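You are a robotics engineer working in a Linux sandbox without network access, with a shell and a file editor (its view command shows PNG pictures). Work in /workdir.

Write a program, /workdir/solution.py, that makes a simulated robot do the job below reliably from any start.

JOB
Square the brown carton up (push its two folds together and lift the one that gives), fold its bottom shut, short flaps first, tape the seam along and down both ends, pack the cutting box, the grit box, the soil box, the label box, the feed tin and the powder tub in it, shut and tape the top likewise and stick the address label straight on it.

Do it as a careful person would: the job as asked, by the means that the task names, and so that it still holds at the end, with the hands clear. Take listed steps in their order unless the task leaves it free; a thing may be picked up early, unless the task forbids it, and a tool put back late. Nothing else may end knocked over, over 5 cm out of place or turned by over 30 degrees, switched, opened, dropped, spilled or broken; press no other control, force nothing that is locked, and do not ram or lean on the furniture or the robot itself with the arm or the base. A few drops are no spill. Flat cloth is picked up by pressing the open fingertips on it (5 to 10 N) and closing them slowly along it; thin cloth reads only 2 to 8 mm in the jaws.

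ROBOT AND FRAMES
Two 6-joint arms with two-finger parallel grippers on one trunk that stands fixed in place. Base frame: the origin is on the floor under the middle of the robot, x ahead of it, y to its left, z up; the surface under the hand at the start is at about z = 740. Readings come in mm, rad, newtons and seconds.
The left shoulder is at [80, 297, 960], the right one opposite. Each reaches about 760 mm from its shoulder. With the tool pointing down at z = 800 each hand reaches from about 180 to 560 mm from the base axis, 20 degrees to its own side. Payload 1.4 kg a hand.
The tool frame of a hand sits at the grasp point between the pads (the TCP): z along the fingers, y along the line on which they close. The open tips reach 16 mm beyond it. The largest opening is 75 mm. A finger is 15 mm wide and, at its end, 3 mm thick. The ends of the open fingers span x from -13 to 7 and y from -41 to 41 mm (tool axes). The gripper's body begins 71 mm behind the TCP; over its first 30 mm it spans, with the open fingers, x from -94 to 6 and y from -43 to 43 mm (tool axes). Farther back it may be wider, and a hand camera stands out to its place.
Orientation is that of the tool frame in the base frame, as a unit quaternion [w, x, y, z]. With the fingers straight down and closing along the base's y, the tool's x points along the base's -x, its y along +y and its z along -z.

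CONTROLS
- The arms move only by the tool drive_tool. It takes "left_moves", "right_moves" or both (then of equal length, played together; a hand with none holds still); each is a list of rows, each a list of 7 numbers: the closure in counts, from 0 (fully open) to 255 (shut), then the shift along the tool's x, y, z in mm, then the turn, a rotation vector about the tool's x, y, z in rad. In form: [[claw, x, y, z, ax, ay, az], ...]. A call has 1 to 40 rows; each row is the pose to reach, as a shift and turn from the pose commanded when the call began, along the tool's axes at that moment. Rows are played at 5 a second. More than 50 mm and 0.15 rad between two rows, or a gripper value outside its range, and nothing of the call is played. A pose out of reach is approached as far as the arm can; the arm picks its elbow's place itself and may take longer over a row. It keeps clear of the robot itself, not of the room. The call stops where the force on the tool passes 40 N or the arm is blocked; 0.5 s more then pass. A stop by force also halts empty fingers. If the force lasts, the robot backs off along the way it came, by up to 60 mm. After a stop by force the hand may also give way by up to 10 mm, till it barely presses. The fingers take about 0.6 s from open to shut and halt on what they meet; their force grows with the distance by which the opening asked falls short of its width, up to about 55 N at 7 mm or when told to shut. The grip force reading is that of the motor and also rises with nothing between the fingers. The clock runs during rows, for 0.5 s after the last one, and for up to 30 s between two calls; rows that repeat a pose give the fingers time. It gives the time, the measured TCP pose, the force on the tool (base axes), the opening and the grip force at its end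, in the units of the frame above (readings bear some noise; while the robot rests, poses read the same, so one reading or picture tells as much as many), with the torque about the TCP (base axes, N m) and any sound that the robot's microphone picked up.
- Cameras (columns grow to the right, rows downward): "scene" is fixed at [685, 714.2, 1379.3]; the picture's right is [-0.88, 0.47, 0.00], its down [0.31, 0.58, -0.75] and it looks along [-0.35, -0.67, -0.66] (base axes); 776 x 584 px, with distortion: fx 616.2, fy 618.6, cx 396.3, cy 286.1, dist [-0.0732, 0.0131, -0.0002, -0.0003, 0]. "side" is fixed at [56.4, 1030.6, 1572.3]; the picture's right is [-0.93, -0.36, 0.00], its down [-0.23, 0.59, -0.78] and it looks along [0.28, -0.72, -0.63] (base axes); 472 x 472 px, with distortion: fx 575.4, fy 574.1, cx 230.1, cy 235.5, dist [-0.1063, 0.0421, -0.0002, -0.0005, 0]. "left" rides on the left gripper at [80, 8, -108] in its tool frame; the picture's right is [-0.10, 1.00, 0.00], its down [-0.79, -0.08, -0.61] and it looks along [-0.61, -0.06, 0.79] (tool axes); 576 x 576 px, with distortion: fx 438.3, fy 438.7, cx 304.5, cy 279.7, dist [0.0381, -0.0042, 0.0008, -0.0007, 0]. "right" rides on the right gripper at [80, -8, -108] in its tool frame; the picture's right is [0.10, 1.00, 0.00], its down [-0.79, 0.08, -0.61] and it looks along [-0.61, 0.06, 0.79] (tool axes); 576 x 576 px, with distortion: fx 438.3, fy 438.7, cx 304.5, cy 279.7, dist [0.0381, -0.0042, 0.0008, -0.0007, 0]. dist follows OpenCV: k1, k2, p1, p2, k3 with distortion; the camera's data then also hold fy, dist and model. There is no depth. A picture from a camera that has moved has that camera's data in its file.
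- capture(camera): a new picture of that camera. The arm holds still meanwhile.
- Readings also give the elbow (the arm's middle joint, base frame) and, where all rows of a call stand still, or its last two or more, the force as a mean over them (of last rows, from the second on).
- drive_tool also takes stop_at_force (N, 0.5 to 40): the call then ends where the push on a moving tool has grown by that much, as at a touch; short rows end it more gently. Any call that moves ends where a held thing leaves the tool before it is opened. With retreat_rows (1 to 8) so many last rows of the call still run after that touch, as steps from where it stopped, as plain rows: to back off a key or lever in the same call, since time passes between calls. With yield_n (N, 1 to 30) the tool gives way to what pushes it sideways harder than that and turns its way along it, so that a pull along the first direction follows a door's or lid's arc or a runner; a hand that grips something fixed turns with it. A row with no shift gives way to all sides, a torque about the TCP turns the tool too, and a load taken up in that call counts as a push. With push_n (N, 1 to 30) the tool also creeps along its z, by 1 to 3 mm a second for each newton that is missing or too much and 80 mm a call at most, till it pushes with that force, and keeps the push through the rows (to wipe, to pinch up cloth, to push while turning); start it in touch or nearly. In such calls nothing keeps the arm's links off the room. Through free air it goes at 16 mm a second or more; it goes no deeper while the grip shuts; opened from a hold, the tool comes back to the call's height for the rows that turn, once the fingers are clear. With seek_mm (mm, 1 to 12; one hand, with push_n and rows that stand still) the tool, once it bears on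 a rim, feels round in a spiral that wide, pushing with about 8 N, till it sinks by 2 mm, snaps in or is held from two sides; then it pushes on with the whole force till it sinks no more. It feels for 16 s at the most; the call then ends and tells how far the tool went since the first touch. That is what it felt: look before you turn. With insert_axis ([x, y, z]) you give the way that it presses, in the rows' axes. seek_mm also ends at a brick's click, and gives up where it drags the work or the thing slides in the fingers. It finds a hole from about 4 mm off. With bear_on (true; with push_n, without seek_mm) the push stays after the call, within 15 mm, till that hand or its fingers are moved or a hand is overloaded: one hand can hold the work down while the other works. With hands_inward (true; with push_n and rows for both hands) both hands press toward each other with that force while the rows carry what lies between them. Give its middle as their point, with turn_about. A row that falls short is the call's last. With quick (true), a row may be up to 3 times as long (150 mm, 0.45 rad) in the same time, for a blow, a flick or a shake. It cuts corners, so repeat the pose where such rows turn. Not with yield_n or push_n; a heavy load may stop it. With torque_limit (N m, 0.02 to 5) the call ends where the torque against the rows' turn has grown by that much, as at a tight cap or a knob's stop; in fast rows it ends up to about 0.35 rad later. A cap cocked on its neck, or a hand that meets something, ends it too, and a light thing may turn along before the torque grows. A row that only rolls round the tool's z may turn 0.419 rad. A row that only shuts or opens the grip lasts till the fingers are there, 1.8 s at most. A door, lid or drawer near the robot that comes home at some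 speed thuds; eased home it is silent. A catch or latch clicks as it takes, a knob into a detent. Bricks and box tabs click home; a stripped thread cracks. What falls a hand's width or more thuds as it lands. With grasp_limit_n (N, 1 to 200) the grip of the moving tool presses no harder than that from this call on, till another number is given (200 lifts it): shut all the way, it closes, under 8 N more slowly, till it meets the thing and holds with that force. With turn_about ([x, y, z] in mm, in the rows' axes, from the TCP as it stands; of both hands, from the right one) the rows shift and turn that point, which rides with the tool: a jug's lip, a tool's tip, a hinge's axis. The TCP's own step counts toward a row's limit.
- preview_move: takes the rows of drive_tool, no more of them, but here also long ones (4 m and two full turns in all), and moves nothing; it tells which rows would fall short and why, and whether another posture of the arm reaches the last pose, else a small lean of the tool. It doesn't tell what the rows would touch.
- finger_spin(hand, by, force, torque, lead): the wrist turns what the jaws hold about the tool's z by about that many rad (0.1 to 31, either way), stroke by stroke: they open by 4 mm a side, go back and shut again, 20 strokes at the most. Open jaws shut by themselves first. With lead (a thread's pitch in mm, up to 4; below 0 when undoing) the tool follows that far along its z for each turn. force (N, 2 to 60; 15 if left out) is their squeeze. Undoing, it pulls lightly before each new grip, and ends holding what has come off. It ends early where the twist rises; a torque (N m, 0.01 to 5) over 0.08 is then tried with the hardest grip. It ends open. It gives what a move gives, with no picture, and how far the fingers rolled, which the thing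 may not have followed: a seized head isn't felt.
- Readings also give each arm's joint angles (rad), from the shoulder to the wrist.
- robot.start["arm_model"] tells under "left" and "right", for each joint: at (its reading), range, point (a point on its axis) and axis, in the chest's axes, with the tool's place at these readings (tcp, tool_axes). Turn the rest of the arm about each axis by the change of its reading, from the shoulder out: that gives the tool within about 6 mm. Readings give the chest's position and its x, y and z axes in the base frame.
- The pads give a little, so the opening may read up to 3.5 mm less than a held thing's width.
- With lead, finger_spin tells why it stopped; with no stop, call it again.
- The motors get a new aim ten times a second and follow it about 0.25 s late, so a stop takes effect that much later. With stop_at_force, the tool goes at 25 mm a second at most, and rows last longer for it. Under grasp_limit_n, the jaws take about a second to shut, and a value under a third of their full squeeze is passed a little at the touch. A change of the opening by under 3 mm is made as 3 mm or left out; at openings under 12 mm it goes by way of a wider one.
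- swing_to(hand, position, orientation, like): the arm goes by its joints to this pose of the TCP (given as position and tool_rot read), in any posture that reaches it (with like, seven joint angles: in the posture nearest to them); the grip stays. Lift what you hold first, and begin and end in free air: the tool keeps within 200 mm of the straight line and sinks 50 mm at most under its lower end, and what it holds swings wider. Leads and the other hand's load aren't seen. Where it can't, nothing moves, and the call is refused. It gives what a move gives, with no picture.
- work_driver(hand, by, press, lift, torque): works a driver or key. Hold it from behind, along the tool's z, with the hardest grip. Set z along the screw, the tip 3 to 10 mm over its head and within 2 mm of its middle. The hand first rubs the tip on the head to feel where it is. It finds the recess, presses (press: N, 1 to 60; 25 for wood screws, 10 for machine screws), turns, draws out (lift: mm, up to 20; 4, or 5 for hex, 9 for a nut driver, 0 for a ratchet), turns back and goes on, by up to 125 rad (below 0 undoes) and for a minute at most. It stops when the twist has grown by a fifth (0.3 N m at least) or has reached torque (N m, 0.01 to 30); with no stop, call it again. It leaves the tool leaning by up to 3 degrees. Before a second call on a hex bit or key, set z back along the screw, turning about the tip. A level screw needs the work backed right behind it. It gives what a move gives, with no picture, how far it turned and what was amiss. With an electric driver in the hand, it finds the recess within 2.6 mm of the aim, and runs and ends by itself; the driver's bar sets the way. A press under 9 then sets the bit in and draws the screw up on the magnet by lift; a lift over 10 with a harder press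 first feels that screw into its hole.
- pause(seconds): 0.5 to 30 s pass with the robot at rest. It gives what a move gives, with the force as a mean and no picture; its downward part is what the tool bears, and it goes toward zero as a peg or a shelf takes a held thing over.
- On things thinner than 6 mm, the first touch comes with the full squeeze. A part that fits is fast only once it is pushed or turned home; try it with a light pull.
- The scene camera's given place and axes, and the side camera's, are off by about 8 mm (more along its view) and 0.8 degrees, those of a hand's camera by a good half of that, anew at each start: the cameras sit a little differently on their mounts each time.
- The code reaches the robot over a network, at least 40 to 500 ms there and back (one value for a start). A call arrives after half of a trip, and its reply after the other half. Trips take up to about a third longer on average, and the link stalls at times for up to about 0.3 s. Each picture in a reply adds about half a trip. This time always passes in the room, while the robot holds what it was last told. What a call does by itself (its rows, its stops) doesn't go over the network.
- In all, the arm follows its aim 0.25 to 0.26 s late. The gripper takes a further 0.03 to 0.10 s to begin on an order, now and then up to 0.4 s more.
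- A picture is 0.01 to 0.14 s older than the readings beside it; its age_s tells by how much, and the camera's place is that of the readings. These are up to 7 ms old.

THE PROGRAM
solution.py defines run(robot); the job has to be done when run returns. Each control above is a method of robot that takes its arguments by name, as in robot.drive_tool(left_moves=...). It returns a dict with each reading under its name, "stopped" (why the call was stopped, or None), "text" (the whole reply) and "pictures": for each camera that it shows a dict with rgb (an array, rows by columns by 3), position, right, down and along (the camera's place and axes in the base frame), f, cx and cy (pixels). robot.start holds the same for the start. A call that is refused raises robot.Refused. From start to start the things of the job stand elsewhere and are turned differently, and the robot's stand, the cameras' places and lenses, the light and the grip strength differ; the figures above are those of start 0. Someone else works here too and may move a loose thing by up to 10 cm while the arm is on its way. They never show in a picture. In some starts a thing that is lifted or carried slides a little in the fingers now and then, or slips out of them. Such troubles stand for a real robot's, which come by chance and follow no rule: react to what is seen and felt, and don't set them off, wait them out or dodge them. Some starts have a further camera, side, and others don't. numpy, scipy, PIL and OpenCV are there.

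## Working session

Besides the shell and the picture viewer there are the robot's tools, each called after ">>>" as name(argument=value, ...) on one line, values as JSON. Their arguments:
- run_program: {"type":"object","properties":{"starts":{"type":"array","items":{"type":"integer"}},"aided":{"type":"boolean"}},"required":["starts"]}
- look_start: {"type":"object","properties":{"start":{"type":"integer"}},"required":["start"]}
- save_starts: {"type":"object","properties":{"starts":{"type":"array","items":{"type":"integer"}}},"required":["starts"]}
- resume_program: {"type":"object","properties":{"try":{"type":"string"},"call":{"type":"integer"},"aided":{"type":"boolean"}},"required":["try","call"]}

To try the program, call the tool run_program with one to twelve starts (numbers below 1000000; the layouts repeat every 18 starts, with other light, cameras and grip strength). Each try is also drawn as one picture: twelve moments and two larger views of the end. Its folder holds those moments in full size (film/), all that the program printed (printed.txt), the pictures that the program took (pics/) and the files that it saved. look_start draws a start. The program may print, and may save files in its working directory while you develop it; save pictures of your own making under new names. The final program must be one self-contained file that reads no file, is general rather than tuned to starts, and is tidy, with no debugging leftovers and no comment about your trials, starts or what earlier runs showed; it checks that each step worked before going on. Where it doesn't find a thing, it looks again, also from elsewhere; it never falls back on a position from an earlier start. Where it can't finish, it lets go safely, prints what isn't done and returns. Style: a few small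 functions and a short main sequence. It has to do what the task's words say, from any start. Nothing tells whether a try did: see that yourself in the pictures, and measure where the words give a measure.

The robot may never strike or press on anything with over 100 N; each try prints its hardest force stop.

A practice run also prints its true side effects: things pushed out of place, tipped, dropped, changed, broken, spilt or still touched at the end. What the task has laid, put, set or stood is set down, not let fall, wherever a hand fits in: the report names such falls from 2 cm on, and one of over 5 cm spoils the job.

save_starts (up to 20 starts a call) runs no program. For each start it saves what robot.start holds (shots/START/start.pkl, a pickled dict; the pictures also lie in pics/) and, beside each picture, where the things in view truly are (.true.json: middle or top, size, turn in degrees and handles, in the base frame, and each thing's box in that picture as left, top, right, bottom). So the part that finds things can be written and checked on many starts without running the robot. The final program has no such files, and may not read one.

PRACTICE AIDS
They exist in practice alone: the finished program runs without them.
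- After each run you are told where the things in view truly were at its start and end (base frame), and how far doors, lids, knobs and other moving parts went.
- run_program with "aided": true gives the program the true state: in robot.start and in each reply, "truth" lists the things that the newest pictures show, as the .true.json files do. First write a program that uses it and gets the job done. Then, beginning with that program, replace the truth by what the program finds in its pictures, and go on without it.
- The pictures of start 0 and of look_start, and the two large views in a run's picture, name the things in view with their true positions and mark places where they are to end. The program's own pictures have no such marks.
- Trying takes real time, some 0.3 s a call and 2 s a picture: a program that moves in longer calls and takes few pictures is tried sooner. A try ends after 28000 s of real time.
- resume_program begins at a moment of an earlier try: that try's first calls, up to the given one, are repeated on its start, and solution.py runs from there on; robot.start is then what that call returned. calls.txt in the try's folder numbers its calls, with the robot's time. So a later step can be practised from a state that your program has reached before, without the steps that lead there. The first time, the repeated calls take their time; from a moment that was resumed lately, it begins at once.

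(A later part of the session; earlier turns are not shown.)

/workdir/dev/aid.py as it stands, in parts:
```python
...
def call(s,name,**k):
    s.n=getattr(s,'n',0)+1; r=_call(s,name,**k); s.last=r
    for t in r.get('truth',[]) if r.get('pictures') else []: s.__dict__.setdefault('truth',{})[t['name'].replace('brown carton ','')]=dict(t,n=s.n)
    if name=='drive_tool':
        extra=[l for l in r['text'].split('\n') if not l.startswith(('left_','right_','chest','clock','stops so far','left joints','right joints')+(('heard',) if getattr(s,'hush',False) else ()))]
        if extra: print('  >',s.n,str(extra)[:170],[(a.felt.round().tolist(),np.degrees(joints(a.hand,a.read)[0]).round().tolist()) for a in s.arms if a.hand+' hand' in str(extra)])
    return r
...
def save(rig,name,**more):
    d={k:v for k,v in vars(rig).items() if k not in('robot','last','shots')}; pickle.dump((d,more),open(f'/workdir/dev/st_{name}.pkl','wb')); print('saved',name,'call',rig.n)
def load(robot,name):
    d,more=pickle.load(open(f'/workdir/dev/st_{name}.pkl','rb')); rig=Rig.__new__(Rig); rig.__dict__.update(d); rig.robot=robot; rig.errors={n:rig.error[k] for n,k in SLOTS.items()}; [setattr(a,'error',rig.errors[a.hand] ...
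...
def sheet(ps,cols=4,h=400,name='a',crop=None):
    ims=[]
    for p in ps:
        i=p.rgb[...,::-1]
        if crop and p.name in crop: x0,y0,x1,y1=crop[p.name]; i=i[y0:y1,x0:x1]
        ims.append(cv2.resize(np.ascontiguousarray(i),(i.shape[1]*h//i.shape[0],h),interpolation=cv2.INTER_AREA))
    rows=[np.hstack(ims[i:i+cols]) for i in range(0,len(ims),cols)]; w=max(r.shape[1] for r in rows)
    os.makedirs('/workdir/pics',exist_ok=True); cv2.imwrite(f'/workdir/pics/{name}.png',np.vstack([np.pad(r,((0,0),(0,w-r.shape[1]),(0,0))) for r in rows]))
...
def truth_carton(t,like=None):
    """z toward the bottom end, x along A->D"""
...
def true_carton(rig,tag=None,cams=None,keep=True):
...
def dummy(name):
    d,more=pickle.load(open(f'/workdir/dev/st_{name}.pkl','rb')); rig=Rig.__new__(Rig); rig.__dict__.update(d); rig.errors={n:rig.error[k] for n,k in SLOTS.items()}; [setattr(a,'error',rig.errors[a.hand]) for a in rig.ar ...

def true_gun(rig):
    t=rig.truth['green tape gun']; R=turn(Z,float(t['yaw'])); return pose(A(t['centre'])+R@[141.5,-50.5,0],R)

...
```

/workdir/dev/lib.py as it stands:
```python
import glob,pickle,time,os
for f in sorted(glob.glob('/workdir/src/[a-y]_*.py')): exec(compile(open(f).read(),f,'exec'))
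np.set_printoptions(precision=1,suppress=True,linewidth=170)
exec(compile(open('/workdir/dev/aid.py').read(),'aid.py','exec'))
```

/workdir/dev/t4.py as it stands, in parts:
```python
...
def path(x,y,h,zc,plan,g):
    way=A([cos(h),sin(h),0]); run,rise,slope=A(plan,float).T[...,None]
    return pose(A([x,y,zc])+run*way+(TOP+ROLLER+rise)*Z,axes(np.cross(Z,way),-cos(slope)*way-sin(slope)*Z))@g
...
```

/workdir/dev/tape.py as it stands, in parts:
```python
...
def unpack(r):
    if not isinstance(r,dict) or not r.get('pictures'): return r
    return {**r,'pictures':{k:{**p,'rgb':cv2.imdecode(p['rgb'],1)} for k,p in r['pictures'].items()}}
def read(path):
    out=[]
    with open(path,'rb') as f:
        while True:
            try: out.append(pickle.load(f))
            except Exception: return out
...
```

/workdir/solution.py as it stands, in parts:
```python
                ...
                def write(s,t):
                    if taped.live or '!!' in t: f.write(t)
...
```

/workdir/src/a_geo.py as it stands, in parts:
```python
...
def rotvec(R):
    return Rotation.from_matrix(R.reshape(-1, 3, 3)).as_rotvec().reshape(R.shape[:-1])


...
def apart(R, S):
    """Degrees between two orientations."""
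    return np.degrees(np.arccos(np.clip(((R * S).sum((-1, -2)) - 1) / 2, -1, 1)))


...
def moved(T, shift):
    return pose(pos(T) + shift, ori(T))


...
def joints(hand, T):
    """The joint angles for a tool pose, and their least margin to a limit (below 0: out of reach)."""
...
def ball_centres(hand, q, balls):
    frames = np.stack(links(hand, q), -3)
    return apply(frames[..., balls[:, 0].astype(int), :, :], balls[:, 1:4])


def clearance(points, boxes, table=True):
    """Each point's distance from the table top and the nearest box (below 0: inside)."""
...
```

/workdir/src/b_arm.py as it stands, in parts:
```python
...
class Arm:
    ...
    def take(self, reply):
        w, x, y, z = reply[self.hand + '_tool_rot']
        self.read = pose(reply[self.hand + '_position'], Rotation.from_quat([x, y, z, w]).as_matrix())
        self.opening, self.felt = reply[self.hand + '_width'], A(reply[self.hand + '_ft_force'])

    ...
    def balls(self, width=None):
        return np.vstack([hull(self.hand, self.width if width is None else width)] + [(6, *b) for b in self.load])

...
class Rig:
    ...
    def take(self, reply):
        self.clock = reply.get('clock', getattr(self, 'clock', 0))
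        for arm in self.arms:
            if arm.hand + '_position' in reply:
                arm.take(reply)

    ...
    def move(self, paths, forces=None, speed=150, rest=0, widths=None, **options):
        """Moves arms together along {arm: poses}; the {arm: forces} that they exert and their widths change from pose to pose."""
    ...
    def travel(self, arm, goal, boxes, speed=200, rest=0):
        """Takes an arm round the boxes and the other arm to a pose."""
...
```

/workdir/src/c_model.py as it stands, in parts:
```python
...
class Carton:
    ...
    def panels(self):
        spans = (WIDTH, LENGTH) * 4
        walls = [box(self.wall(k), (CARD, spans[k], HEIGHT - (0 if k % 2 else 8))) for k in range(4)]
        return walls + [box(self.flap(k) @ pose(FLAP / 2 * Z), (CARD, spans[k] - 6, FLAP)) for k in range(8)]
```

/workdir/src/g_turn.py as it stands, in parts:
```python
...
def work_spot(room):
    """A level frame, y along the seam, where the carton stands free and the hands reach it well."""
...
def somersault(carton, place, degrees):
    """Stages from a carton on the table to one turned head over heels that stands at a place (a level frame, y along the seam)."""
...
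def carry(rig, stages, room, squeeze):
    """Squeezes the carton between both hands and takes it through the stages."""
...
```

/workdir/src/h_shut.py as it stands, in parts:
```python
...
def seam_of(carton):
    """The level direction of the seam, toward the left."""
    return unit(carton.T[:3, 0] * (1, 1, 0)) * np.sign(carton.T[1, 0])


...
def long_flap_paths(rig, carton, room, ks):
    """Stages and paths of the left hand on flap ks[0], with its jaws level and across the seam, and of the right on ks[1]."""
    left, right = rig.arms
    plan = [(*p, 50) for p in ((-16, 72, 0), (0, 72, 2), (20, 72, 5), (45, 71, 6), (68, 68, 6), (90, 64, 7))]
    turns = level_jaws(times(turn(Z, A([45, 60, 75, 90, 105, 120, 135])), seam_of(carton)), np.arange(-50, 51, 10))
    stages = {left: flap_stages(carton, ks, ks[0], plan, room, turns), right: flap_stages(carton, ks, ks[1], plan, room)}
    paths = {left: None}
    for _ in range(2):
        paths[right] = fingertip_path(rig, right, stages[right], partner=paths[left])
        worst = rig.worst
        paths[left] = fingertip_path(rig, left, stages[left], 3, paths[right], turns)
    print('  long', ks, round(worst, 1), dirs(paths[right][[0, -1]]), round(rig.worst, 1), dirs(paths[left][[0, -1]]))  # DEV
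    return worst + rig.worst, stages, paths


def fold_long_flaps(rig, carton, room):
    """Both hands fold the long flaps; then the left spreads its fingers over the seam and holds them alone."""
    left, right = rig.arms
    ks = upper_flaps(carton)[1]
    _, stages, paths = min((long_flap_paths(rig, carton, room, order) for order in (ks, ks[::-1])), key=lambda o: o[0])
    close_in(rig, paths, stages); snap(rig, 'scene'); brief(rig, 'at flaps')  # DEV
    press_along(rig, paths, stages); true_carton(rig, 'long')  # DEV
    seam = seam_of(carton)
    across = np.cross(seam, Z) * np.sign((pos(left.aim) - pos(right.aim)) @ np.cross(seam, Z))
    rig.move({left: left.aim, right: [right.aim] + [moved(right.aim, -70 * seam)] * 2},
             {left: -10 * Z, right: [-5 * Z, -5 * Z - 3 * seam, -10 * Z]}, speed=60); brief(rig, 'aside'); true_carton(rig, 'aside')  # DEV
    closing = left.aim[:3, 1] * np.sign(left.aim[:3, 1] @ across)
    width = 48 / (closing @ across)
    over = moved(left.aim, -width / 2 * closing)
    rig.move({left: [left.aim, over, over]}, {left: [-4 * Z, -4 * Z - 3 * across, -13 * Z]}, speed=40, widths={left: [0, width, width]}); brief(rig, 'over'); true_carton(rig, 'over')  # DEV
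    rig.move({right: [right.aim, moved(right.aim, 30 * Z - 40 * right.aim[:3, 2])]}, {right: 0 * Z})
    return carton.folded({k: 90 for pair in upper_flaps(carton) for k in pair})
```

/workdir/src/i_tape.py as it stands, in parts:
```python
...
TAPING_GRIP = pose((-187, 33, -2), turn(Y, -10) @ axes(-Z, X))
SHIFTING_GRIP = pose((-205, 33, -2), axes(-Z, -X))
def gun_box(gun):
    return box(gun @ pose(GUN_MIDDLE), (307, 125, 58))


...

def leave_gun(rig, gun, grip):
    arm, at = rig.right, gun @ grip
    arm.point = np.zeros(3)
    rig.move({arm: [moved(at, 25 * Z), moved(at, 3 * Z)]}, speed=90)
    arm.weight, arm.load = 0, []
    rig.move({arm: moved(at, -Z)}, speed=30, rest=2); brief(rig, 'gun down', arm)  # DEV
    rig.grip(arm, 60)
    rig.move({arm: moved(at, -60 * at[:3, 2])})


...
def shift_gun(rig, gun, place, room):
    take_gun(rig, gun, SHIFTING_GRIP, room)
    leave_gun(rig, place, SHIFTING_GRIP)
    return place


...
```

```bash
cd /workdir; cat dev/log*.txt | cut -c1-220
```

```text
tape 093342_0 replays 0
lying [42 66s] at [ 377. -116.  829.] x [   1. -100.    0.] z [-100.   -1.    0.] corner 92 [ 0. -0. -0.  0.  0.  0.  0.  0.]
place [400. -70.   0.] 137.99999999993236
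  pinch [1.1 0.2 0.  0.  0.  0.  0.  2.2] [50.  0. 12.]
  stop 0.0656999445332254 [(0, 5, 90)]
before [46 79s] l [275.  32. 915.] e[ 0. -1.  0.] r0 F[-2.  1.  1.] w26 | r [ 274. -241.  905.] e[ 0. -0. -1.] r0 F[ 1. -1. -2.] w0
before [48 79s] at [ 377. -113.  828.] x [   1. -100.    0.] z [-100.   -1.    0.] corner 94 [ 0. -0. -0.  0.  0.  0.  0.  0.]
in [49 81s] l [280.  -3. 917.] e[5. 2. 2.] r2 F[-1.  9.  2.] w26 | r [ 274. -236.  906.] e[1. 1. 1.] r0 F[-2. -7. -2.] w0
in [51 81s] at [ 378. -114.  829.] x [   1. -100.    0.] z [-100.   -1.    0.] corner 93 [ 7. -0. 30.  0.  0.  0.  0.  0.]
pinched [52 83s] l [282.  -8. 934.] e[ 7. -2. 19.] r5 F[-1.  8.  1.] w4 | r [ 274. -240.  905.] e[ 1. -4. -1.] r2 F[-2. -8. -2.] w0
      [  3. 109.  48.] 11 91 849 11
      [  5. 109.  49.] 9 91 890 9
      [  7. 108.  49.] 7 91 921 7
      [  7. 106.  52.] 5 91 925 5
      [  4. 106.  54.] 4 92 905 4
down [70 98s] l [374.  70. 981.] e[-1.  1.  5.] r1 F[-2.  1.  5.] w3 | r [ 251. -343. 1053.] e[-2. -2.  1.] r1 F[ 0.  1. -1.] w0
stands [74 101s] at [401. -80. 876.] x [ 74. -67.  -0.] z [  0.  -0. 100.] corner 88 [ 1.  1. 16.  1.  0.  0.  0.  0.]
  short 3.9 [(-24, 37, -162), (52, 13, -171)]
  short 25.7 [(80, 41, -119), (52, 13, -98)]
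  short 7.8 [(-57, 40, 81), (-117, 19, 69)]
  short 5.7 [(80, 41, -119), (40, 29, -75)]
at flaps [79 113s] l [300.  13. 993.] e[ 0.  1. -1.] r0 F[-2. -1.  1.] w0 | r [ 501. -172.  994.] e[-1. -0.  0.] r0 F[-3. -0. -3.] w0
short held [81 128s] l [327. -16. 874.] e[-4.  2. -3.] r1 F[-1.  0. -1.] w0 | r [ 470. -145.  874.] e[-1. -4. -3.] r1 F[-0.  2.  1.] w0
short held [83 128s] at [396. -72. 876.] x [ 74. -68.   0.] z [ -0.  -0. 100.] corner 85 [167.   1. 155.   1.   0.   0.   0.   0.]
short [87 133s] at [397. -74. 876.] x [ 73. -69.   0.] z [  0.   0. 100.] corner 88 [102.  -0. 101.  -1.   0.   0.   0.   0.]
  handy 0.4 [0. 0. 0.] 39.0
gun gripped [93 145s] r [ 340. -481.  767.] e[-1.  2.  0.] r1 F[0. 0. 2.] w22
gun lifted [94 146s] r [ 343. -483.  794.] e[2. 0. 2.] r0 F[-0.  1. -6.] w22
gun down [96 149s] r [ 356. -499.  767.] e[-1.  0.  1.] r0 F[-2.  1.  2.] w22
saved pre call 99
  long [3, 1] 124.4 [(-32, 16, 137), (52, 13, 135)] 62.8 [(-13, 39, -13), (1, 39, 1)]
  long [1, 3] 0.3 [(40, 29, 120), (40, 29, 120)] 3.3 [(-88, 49, 91), (-88, 49, 91)]
at flaps [104 162s] l [437.  36. 996.] e[-1. -0.  1.] r0 F[2. 1. 0.] w0 | r [ 285. -115.  996.] e[2. 0. 0.] r0 F[-0. -0.  2.] w0
press [105 163s] l [422.  20. 998.] e[-2. -2. -1.] r1 F[5. 1. 1.] w0 | r [ 299. -101. 1000.] e[2. 1. 1.] r0 F[-3. -4. -3.] w0
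press [106 164s] l [409.   6. 995.] e[ 2.  2. -0.] r0 F[7. 3. 2.] w0 | r [314. -84. 995.] e[-0. -1. -0.] r0 F[-4. -6.  2.] w0
press [107 165s] l [389. -14. 978.] e[0. 0. 0.] r0 F[7. 2. 6.] w0 | r [332. -65. 976.] e[-0. -0. -2.] r1 F[-3. -4.  4.] w0
press [108 166s] l [378. -25. 954.] e[-2. -1. -0.] r0 F[4. 0. 5.] w0 | r [341. -55. 950.] e[-0.  0. -4.] r0 F[ 0. -1.  5.] w0
press [109 168s] l [382. -32. 934.] e[ 3. -7.  6.] r2 F[ 2. -1. 10.] w0 | r [346. -51. 933.] e[4. 3. 4.] r1 F[-1. -1. 10.] w0
long [111 168s] at [398. -74. 876.] x [ 73. -69.   0.] z [ -0.   0. 100.] corner 88 [102.  90.  94.  90.   0.   0.   0.   0.]
aside [112 171s] l [383. -32. 934.] e[ 4. -7.  5.] r2 F[-0. -0. 11.] w0 | r [384. -91. 931.] e[-9. 11.  3.] r3 F[-4.  2. 11.] w0
aside [114 171s] at [401. -79. 876.] x [ 73. -68.  -0.] z [  0.  -0. 100.] corner 90 [102.  91. 100.  91.   0.   0.   0.   0.]
over [115 176s] l [338. -32. 935.] e[-7. -6.  6.] r2 F[ 1. -0. 15.] w68 | r [384. -91. 931.] e[-10.  11.   3.] r3 F[-4.  1. 10.] w0
over [117 176s] at [400. -80. 876.] x [ 73. -68.  -0.] z [  0.  -0. 100.] corner 90 [102.  90. 100.  91.   0.   0.   0.   0.]
held [120 178s] at [400. -80. 876.] x [ 73. -68.   0.] z [ -0.   0. 100.] corner 90 [102.  90. 100.  91.   0.   0.   0.   0.]
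gun gripped [127 189s] r [ 371. -486.  766.] e[ 0.  2. -1.] r0 F[-1. -1. -0.] w22
gun lifted [128 190s] r [ 373. -487.  792.] e[2. 1. 0.] r1 F[ 1. -1. -6.] w22
saved ready call 128
(-137.5, -57, 84, 0, 0)     roller s-141 lat2 z9 slope 84 (true 83) off [-9. -1. -2.] carton [400. -80. 876.] [90. 91.]
(-135.5, -57, 84, 6.0, 0) rip    roller s-137 lat3 z9 slope 84 (true 83) off [-9. -2. -2.] carton [398. -78. 879.] [91. 91.]
(-135.5, -24, 84, 6.0, 0) rip    roller s-137 lat-0 z33 slope 85 (true 85) off [-10.  -1.  -2.] carton [395. -75. 883.] [91. 91.]
(-139.5, -24, 82, 0, 0)     roller s-143 lat1 z42 slope 81 (true 81) off [-9. -2. -1.] carton [400. -80. 876.] [90. 91.]
(-138.5, 5, 80, 0, 0)     roller s-140 lat2 z72 slope 80 (true 79) off [-9. -2. -1.] carton [400. -80. 876.] [90. 91.]
(-113.5, 4, 78, 0, 0)     roller s-116 lat2 z71 slope 78 (true 77) off [-9. -1. -2.] carton [400. -80. 876.] [90. 91.]
(-113.5, 0, 78, 0, 6.0) rip    roller s-114 lat-1 z66 slope 78 (true 77) off [-9. -1. -3.] carton [400. -80. 876.] [90. 91.]
(-40, 0, 65, 0, 6.0) rip    roller s-48 lat-1 z67 slope 64 (true 63) off [-9. -1. -4.] carton [400. -80. 876.] [90. 91.]
  steady 36 1.7799815346820123 [(-109, 38, 172)]
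steady [152 221s] l [402. -11. 932.] e[-0.  0.  3.] r1 F[ 1.  1. 18.] w0 | r [ 434. -113.  943.] e[ 4. -6.  3.] r1 F[2. 0. 3.] w22
(30, 0, 46, 0, 6.0) rip, rip    roller s22 lat-3 z69 slope 45 (true 44) off [-8. -1. -7.] carton [400. -80. 876.] [90. 91.]
(80, 0, 36, 0, 6.0) rip    roller s71 lat-6 z69 slope 35 (true 33) off [-7. -1. -8.] carton [400. -80. 876.] [90. 91.]
(113.5, 0, 36, 0, 6.0) rip    roller s101 lat-4 z69 slope 34 (true 33) off [-6. -1. -8.] carton [400. -80. 876.] [90. 91.]
saved edge call 159
(113.5, 4, 36, 0, 0)     roller s108 lat-1 z73 slope 35 (true 34) off [-8.  0. -9.] carton [400. -80. 876.] [90. 91.]
(140.5, 5, 36, 0, 0)     roller s141 lat1 z73 slope 36 (true 35) off [-7.  1. -9.] carton [400. -80. 876.] [90. 91.]
(140.5, -26, 36, 0, 0)     roller s142 lat-0 z43 slope 36 (true 35) off [-7.  1. -9.] carton [400. -80. 876.] [90. 91.]
(135.5, -26, 36, -6.0, 0) rip    roller s133 lat-1 z45 slope 35 (true 35) off [ -9.  -2. -10.] carton [400. -80. 876.] [90. 91.]
(135.5, -57, 36, -6.0, 0) rip    roller s134 lat2 z19 slope 36 (true 35) off [-8. -1. -9.] carton [400. -80. 876.] [90. 91.]
(147.5, -57, 36, 0, 0)     roller s150 lat1 z11 slope 37 (true 37) off [ -5.  -0. -10.] carton [400. -80. 876.] [90. 91.]
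(155.5, -40, 60, 0, 0)     roller s159 lat5 z29 slope 61 (true 60) off [-10.   2.  -9.] carton [400. -81. 876.] [90. 91.]
(155.5, 60, 65, 0, 0) snap    roller s157 lat6 z130 slope 66 (true 65) off [-13.   3.  -9.] carton [400. -81. 876.] [90. 91.]
end [179 244s] at [400. -81. 876.] x [ 73. -68.   0.] z [ -0.   0. 100.] corner 90 [102.  90.  98.  91.   0.   0.   0.   0.]
saved taped call 179
```

View /workdir/pics/a.png

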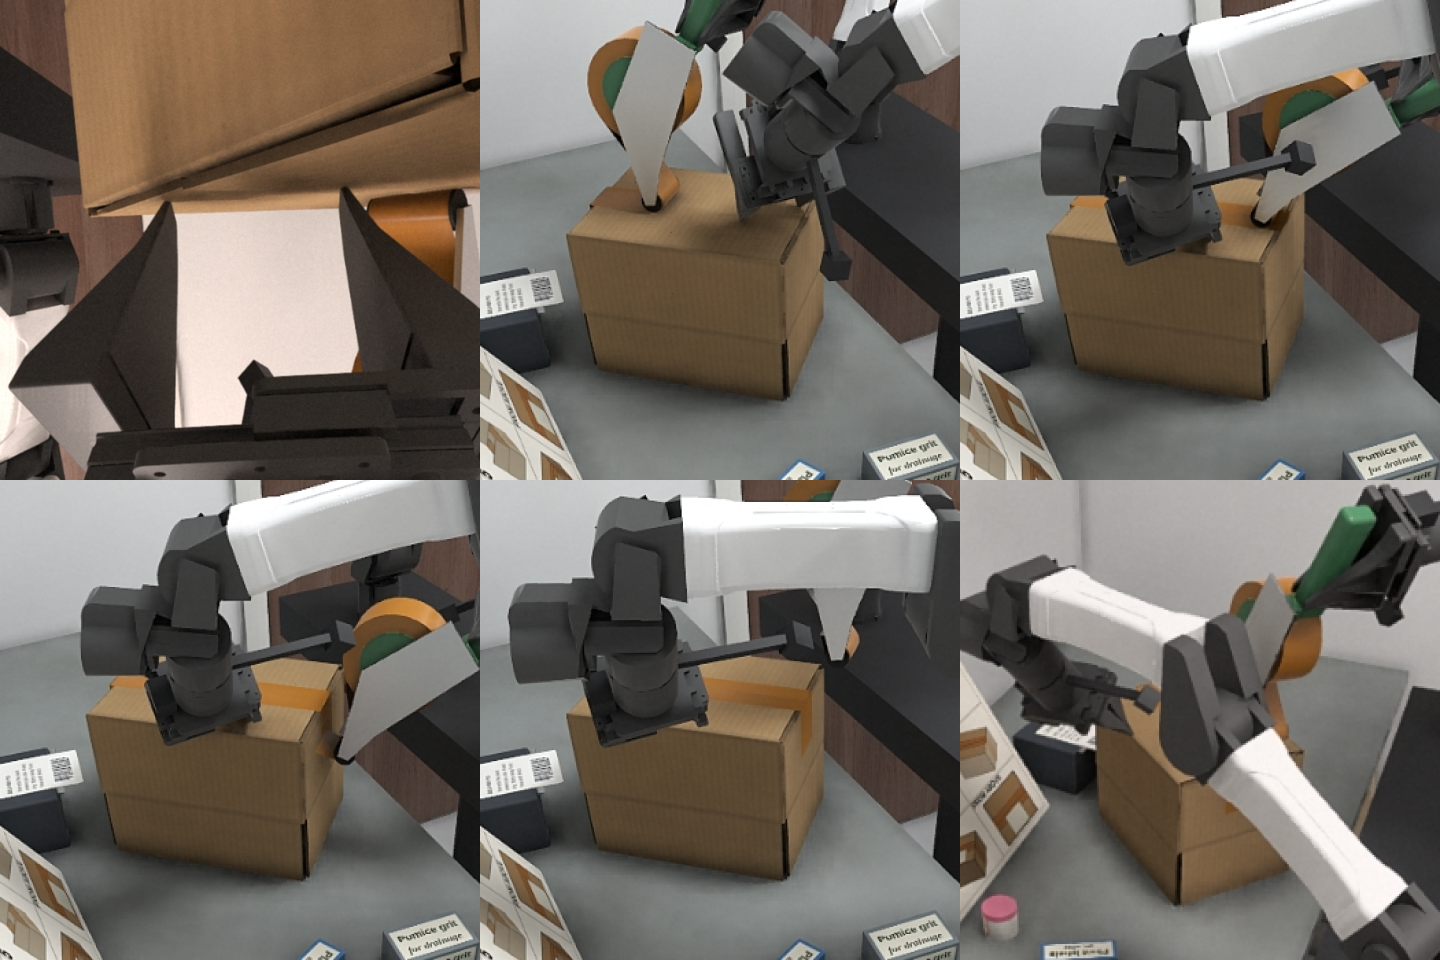

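```bash
cd /workdir/dev; python3 - <<'E'
s=open('/workdir/src/i_tape.py').read()
s=s.replace('''def leave_gun(rig, gun, grip):
    arm, at = rig.right, gun @ grip
    arm.point = np.zeros(3)
    rig.move({arm: [moved(at, 25 * Z), moved(at, 3 * Z)]}, speed=90)
''','''def leave_gun(rig, gun, grip, room):
    arm, at = rig.right, gun @ grip
    arm.point = np.zeros(3)
    rig.travel(arm, moved(at, 25 * Z), room, speed=130)
    rig.move({arm: moved(at, 3 * Z)}, speed=60)
''').replace("leave_gun(rig, place, SHIFTING_GRIP)","leave_gun(rig, place, SHIFTING_GRIP, room)")
open('/workdir/src/i_tape.py','w').write(s)
s=open('/workdir/src/h_shut.py').read()
s=s.replace("plan = [(*p, 50) for p in","plan = [(*p, 30) for p in").replace("-4 * Z - 3 * across, -13 * Z]","-4 * Z - 3 * across, -16 * Z]")
open('/workdir/src/h_shut.py','w').write(s)
E
cat > exp.py <<'E'
from lib import *
REPLAY=False
def run(robot):
    rig,m=load(robot,'taped'); c=m.c; room=m.room; rig.shots=[]
    leave_gun(rig,m.gun,TAPING_GRIP,room+c.panels()); room=room+[gun_box(m.gun)]
    c=true_carton(rig,'taped'); g=true_gun(rig); print('gun',pos(g)-pos(m.gun),apart(ori(g),ori(m.gun)))
    save(rig,'down',c=c,room=room,gun=m.gun,home=m.home); rig.shots=[]
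    place=work_spot(room); print(pos(place))
    for i in range(2):
        carry(rig,somersault(c,place,90),room,14); c=true_carton(rig,'turned')
    save(rig,'open',c=c,room=room,gun=m.gun,home=m.home)
    sheet([s for s in rig.shots if s.name=='scene'],4,350,crop={'scene':(100,0,560,400)})
E
rm -f log* ../pics/a.png
```

```text
(no output)
```

>>> resume_program(try="073_start0", call=179, aided=true)

```text
start 0: the program ran to its end; ended at 320 s after 64 calls; force stops 0; side effects: none; picture: runs/074_start0/film.png
truly, at the start (base frame, mm): brown carton middle [429.0, 21.0, 742.0], turned -90.0 degrees; cutting box middle [272.0, 385.0, 760.0], turned 95.0 degrees; brown carton inside top [384.0, 21.0, 828.0], turned -90.0 degrees; grit box middle [316.0, 240.0, 759.0], turned 174.0 degrees; soil box middle [412.0, 363.0, 760.0], turned -18.0 degrees; label box middle [443.0, 209.0, 752.0], turned 26.0 degrees; feed tin middle [526.0, 367.0, 759.0], turned 14.0 degrees; powder tub middle [561.0, 184.0, 760.0], turned 93.0 degrees; address label middle [611.0, -191.0, 815.0], turned -98.0 degrees; brown carton front bottom flap middle [335.0, 22.0, 742.0], turned to 0.0 degrees (shut 90.0, open 0.0); brown carton left bottom flap middle [339.0, 57.0, 749.0], turned to 0.0 degrees (shut 90.0, open 0.0); brown carton back bottom flap middle [334.0, -148.0, 752.0], turned to 0.0 degrees (shut 90.0, open 0.0); brown carton left wall middle [429.0, 56.0, 749.0], turned to 2.0 degrees (shut 90.0, open 0.0); brown carton back wall middle [428.0, -149.0, 752.0], turned to 178.0 degrees (shut 90.0, open 0.0); brown carton left top flap middle [519.0, 56.0, 749.0], turned to 0.0 degrees (shut 90.0, open 0.0); brown carton front top flap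 middle [523.0, 21.0, 742.0], turned to 0.0 degrees (shut 90.0, open 0.0)
truly, at the end (base frame, mm): brown carton middle [340.0, -129.0, 876.0], turned -42.0 degrees; cutting box middle [272.0, 385.0, 760.0], turned 95.0 degrees; brown carton inside top [399.0, -65.0, 921.0], turned -42.0 degrees; grit box middle [316.0, 240.0, 759.0], turned 174.0 degrees; soil box middle [412.0, 363.0, 760.0], turned -18.0 degrees; label box middle [443.0, 209.0, 752.0], turned 26.0 degrees; feed tin middle [526.0, 367.0, 759.0], turned 14.0 degrees; powder tub middle [561.0, 184.0, 760.0], turned 93.0 degrees; address label middle [611.0, -191.0, 815.0], turned -98.0 degrees; brown carton left top flap middle [309.0, 17.0, 787.0], turned to 1.4 degrees (shut 90.0, open 0.0); brown carton right wall middle [489.0, -146.0, 876.0], turned to 90.2 degrees (shut 90.0, open 0.0); brown carton right top flap middle [489.0, -146.0, 787.0], turned to 0.0 degrees (shut 90.0, open 0.0); brown carton left wall middle [308.0, 17.0, 876.0], turned to 90.2 degrees (shut 90.0, open 0.0); brown carton right bottom flap middle [457.0, -118.0, 915.0], turned to 101.2 degrees (shut 90.0, open 0.0); brown carton left bottom flap middle [340.0, -11.0, 918.0], turned to 96.3 degrees (shut 90.0, open 0.0); label feeder middle [637.0, -194.0, 777.0], turned -98.0 degrees
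truly, parts that move: brown carton front bottom flap turns from 90 (shut) to 0 (open) degrees: 0 at the start, -1.4 to 90.9 on the way, 90.7 at the end; brown carton left bottom flap turns from 90 (shut) to 0 (open) degrees: 0 at the start, 0 to 154.6 on the way, 96.3 at the end; brown carton back bottom flap turns from 90 (shut) to 0 (open) degrees: 0 at the start, -0.3 to 90.8 on the way, 90.3 at the end; brown carton left wall turns from 90 (shut) to 0 (open) degrees: 2 at the start, 2 to 94.1 on the way, 90.2 at the end; brown carton back wall turns from 90 (shut) to 0 (open) degrees: 178 at the start, 85.9 to 178 on the way, 89.8 at the end; brown carton left top flap turns from 90 (shut) to 0 (open) degrees: 0 at the start, 0 to 1.4 on the way, 1.4 at the end; brown carton front top flap turns from 90 (shut) to 0 (open) degrees: 0 at the start, -0.1 to 0.4 on the way, -0.1 at the end; brown carton right wall turns from 90 (shut) to 0 (open) degrees: 92.2 at the start, 85 to 94.1 on the way, 90.2 at the end
```

```bash
cd /workdir; cat dev/log*.txt | cut -c1-220
```

```text
tape 093940_0 replays 0
gun down [183 257s] r [ 370. -488.  768.] e[-0. -0.  2.] r0 F[-1. -0.  1.] w22
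taped [187 260s] at [400. -81. 876.] x [ 73. -68.   0.] z [ -0.   0. 100.] corner 90 [102.  90.  98.  91.   0.   0.   0.   0.]
gun [-1.2 -1.5  0. ] 1.0000000002317115
saved down call 187
[400. -70.   0.]
   spread left 4.4 135 [30, 30, 30, 30, 30, 30, 30]
   shut 0.7 [(-41, 64, 162), (-41, 64, 162)]
   spread right 226.6 255 [40, 40, 40, 40, 40, 40, 40]
   shut 5.8 [(83, 70, -177), (83, 70, -168)]
squeezed [193 277s] l [310.   7. 875.] e[ 1.  4. -2.] r1 F[-12.  14.   0.] w70 | r [ 492. -167.  876.] e[ 2. -2. -0.] r1 F[ 12. -10.   0.] w0
      [[1.0, 4.0, 8.0], [8.0, 1.0, 2.0]] 90 896 14
      [[0.0, 6.0, 9.0], [8.0, -0.0, 3.0]] 90 917 2
      [[0.0, 6.0, 7.0], [7.0, -1.0, 4.0]] 90 918 29
      [[1.0, 3.0, 2.0], [7.0, -1.0, 3.0]] 90 895 51
      [[1.0, 5.0, -23.0], [6.0, -0.0, -1.0]] 90 876 90
  > 210 ["left hand out of reach, approached as far as the arm can: row 1 (row 1: the arm would meet the robot's body; short by 11.0 mm and 0.035 rad)"] [([-1.0, -1.0, -0.0], [-33.0, 28.0, 160.0, -74.0, -29.0, -37.0])]
turned [214 291s] at [399. -67. 876.] x [ 74. -67.   0.] z [ -0.  -0. 100.] corner 90 [101.  90.  97.  91.   0.   0.   1.   0.]
   spread left 4.6 135 [30, 30, 30, 30, 30, 30, 30]
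   shut 0.7 [(-41, 64, 162), (-41, 64, 162)]
   spread right 236.0 255 [40, 40, 40, 40, 40, 40, 40]
   shut 5.7 [(83, 70, -177), (83, 70, -168)]
squeezed [222 305s] l [308.  21. 875.] e[ 0.  4. -2.] r1 F[-12.  13.   1.] w70 | r [ 492. -151.  878.] e[ 1. -1.  1.] r1 F[ 12. -10.  -2.] w0
      [[1.0, 8.0, 6.0], [8.0, -1.0, 3.0]] 90 896 14
      [[0.0, 10.0, 10.0], [9.0, -2.0, 5.0]] 90 913 6
      [[0.0, 8.0, 9.0], [7.0, -3.0, 6.0]] 90 916 26
      [[1.0, 5.0, 5.0], [7.0, -2.0, 6.0]] 90 896 48
      [[1.0, 2.0, -22.0], [6.0, 1.0, -5.0]] 90 876 90
  > 239 ["left hand out of reach, approached as far as the arm can: row 1 (row 1: the arm would meet the robot's body; short by 10.0 mm and 0.035 rad)"] [([0.0, 0.0, 0.0], [-33.0, 27.0, 160.0, -73.0, -29.0, -37.0])]
turned [243 320s] at [398. -64. 876.] x [ 74. -67.   0.] z [ -0.  -0. 100.] corner 90 [101.  90.  96.  91.   0.   0.   1.   0.]
saved open call 243
```

View /workdir/pics/a.png

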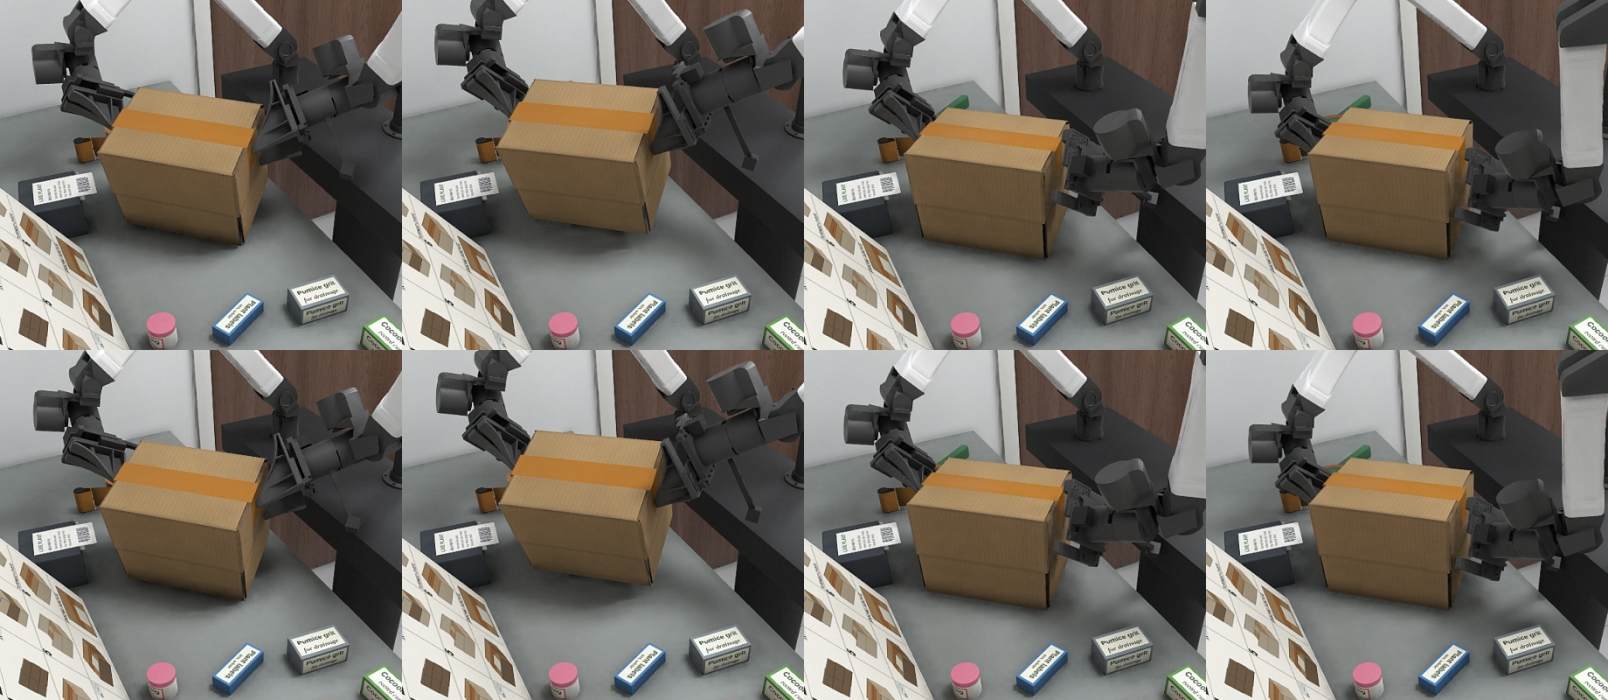

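```bash
cd /workdir/dev; cat > t7.py <<'E'
from lib import *
import tape
L=tape.read(sorted(glob.glob('tapes/*.pkl'),key=os.path.getmtime)[-1])
rig,m=dummy('down'); c0=m.c; s=seam_of(c0); first=None
for i in range(14,34):
    n,a,r=L[i]
    if n=='capture' and a['camera']=='side':
        t={x['name'].replace('brown carton ',''):x for x in r['truth']+L[i-1][2]['truth']}; c=truth_carton(t)
        print('   carton',np.degrees(rotvec(ori(c.T)@ori(c0.T).T))@np.c_[s,np.cross(s,Z),Z])
        for x in rig.arms:
            b=x.balls(x.opening); ce=ball_centres(x.hand,joints(x.hand,x.T)[0],b); d=clearance(ce,c.panels(),table=False)-b[:,4]
            print('     ',[(b[k,1:4].round().tolist(),round(d[k])) for k in np.argsort(d)[:6]])
    if n!='drive_tool': continue
    rig.take(r); first=first or [x.T for x in rig.arms]
    print(i+179,[np.degrees(rotvec(ori(x.T)@ori(f).T))@np.c_[s,np.cross(s,Z),Z] for x,f in zip(rig.arms,first)],r['left_ft_torque'],r['right_ft_torque'])
E
python3 t7.py
```

```text
193 [array([ 0., -0., -0.]), array([-0., -0., -0.])] [-0.07, -0.05, 0.01] [-0.07, -0.05, -0.11]
194 [array([-0.1,  0.2,  0. ]), array([0.5, 0.6, 0.6])] [-0.13, -0.04, 0.03] [-0.11, -0.14, -0.11]
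   carton [14.  -0.8 -2.1]
      [([-6.0, 36.0, 14.0], -1), ([-6.0, -36.0, 14.0], -1), ([4.0, -36.0, 14.0], 0), ([4.0, 36.0, 14.0], 0), ([-14.0, -38.0, 0.0], 1), ([-14.0, 38.0, 0.0], 3)]
      [([4.0, 2.0, 14.0], -1), ([4.0, -2.0, 14.0], 0), ([-6.0, 2.0, 14.0], 6), ([3.0, 3.0, 0.0], 6), ([-6.0, -2.0, 14.0], 7), ([3.0, -3.0, 0.0], 9)]
197 [array([22.1, -0.1,  0.5]), array([0.5, 0.6, 0.3])] [-0.05, -0.08, 0.05] [-0.08, -0.1, -0.07]
   carton [23.5 -1.1 -1.5]
      [([-6.0, 36.0, 14.0], -1), ([4.0, -36.0, 14.0], -1), ([-6.0, -36.0, 14.0], 0), ([-14.0, -38.0, 0.0], 0), ([4.0, 36.0, 14.0], 1), ([-14.0, 38.0, 0.0], 3)]
      [([4.0, 2.0, 14.0], -1), ([4.0, -2.0, 14.0], 1), ([-6.0, 2.0, 14.0], 6), ([3.0, 3.0, 0.0], 7), ([-6.0, -2.0, 14.0], 8), ([3.0, -3.0, 0.0], 10)]
200 [array([44.9, -1.5,  0.6]), array([ -9.6, -14.7,   6.2])] [0.11, 0.0, 0.02] [-0.06, -0.12, -0.14]
   carton [15.7  1.7 -0.2]
      [([-6.0, 36.0, 14.0], -2), ([4.0, -36.0, 14.0], -1), ([-6.0, -36.0, 14.0], 0), ([4.0, 36.0, 14.0], 0), ([-14.0, -38.0, 0.0], 2), ([-14.0, 38.0, 0.0], 3)]
      [([4.0, 2.0, 14.0], -2), ([4.0, -2.0, 14.0], 0), ([-6.0, 2.0, 14.0], 3), ([3.0, 3.0, 0.0], 4), ([-6.0, -2.0, 14.0], 5), ([3.0, -3.0, 0.0], 9)]
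203 [array([66.9, -0.7,  1.4]), array([ -9.1, -14.1,   5.9])] [0.06, 0.0, -0.06] [-0.13, -0.05, -0.12]
   carton [16.5  0.  -0.2]
      [([-6.0, 36.0, 14.0], -2), ([4.0, -36.0, 14.0], -1), ([-6.0, -36.0, 14.0], 0), ([4.0, 36.0, 14.0], 0), ([-14.0, -38.0, 0.0], 1), ([-14.0, 38.0, 0.0], 2)]
      [([4.0, 2.0, 14.0], -2), ([4.0, -2.0, 14.0], 0), ([-6.0, 2.0, 14.0], 3), ([3.0, 3.0, 0.0], 4), ([-6.0, -2.0, 14.0], 5), ([3.0, -3.0, 0.0], 8)]
206 [array([89.3, -1.3,  1.9]), array([-11.8, -13.3,   5.7])] [0.18, 0.06, 0.06] [-0.16, -0.1, -0.15]
   carton [-0.   0.   0.3]
      [([-6.0, 36.0, 14.0], -2), ([4.0, -36.0, 14.0], -1), ([-6.0, -36.0, 14.0], 0), ([4.0, 36.0, 14.0], 1), ([-14.0, -38.0, 0.0], 1), ([-14.0, 38.0, 0.0], 3)]
      [([4.0, 2.0, 14.0], -3), ([4.0, -2.0, 14.0], -1), ([-6.0, 2.0, 14.0], 2), ([3.0, 3.0, 0.0], 3), ([-6.0, -2.0, 14.0], 4), ([3.0, -3.0, 0.0], 7)]
209 [array([90.7,  0.3,  1.8]), array([-10.2, -14.6,   5.7])] [-0.06, -0.03, 0.07] [0.05, -0.04, 0.0]
210 [array([90.7,  0.3,  1.8]), array([ -9.3, -13.6,   6.1])] [-0.03, -0.02, 0.02] [-0.02, -0.04, -0.02]
```

```bash
cd /workdir/dev; cat > t7.py <<'E'
from lib import *
import tape
L=tape.read(sorted(glob.glob('tapes/*.pkl'),key=os.path.getmtime)[-1])
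ps=[]
for cam in ('scene','side'):
  for i in range(14,29):
    n,a,r=L[i]
    if n=='capture' and a['camera']==cam: ps.append(Record(name=cam,rgb=tape.unpack(r)['pictures'][cam]['rgb']))
sheet(ps[:4]+ps[5:9],4,420,crop={'scene':(330,60,530,260),'side':(190,90,390,290)})
E
python3 t7.py
```

```text
(no output)
```

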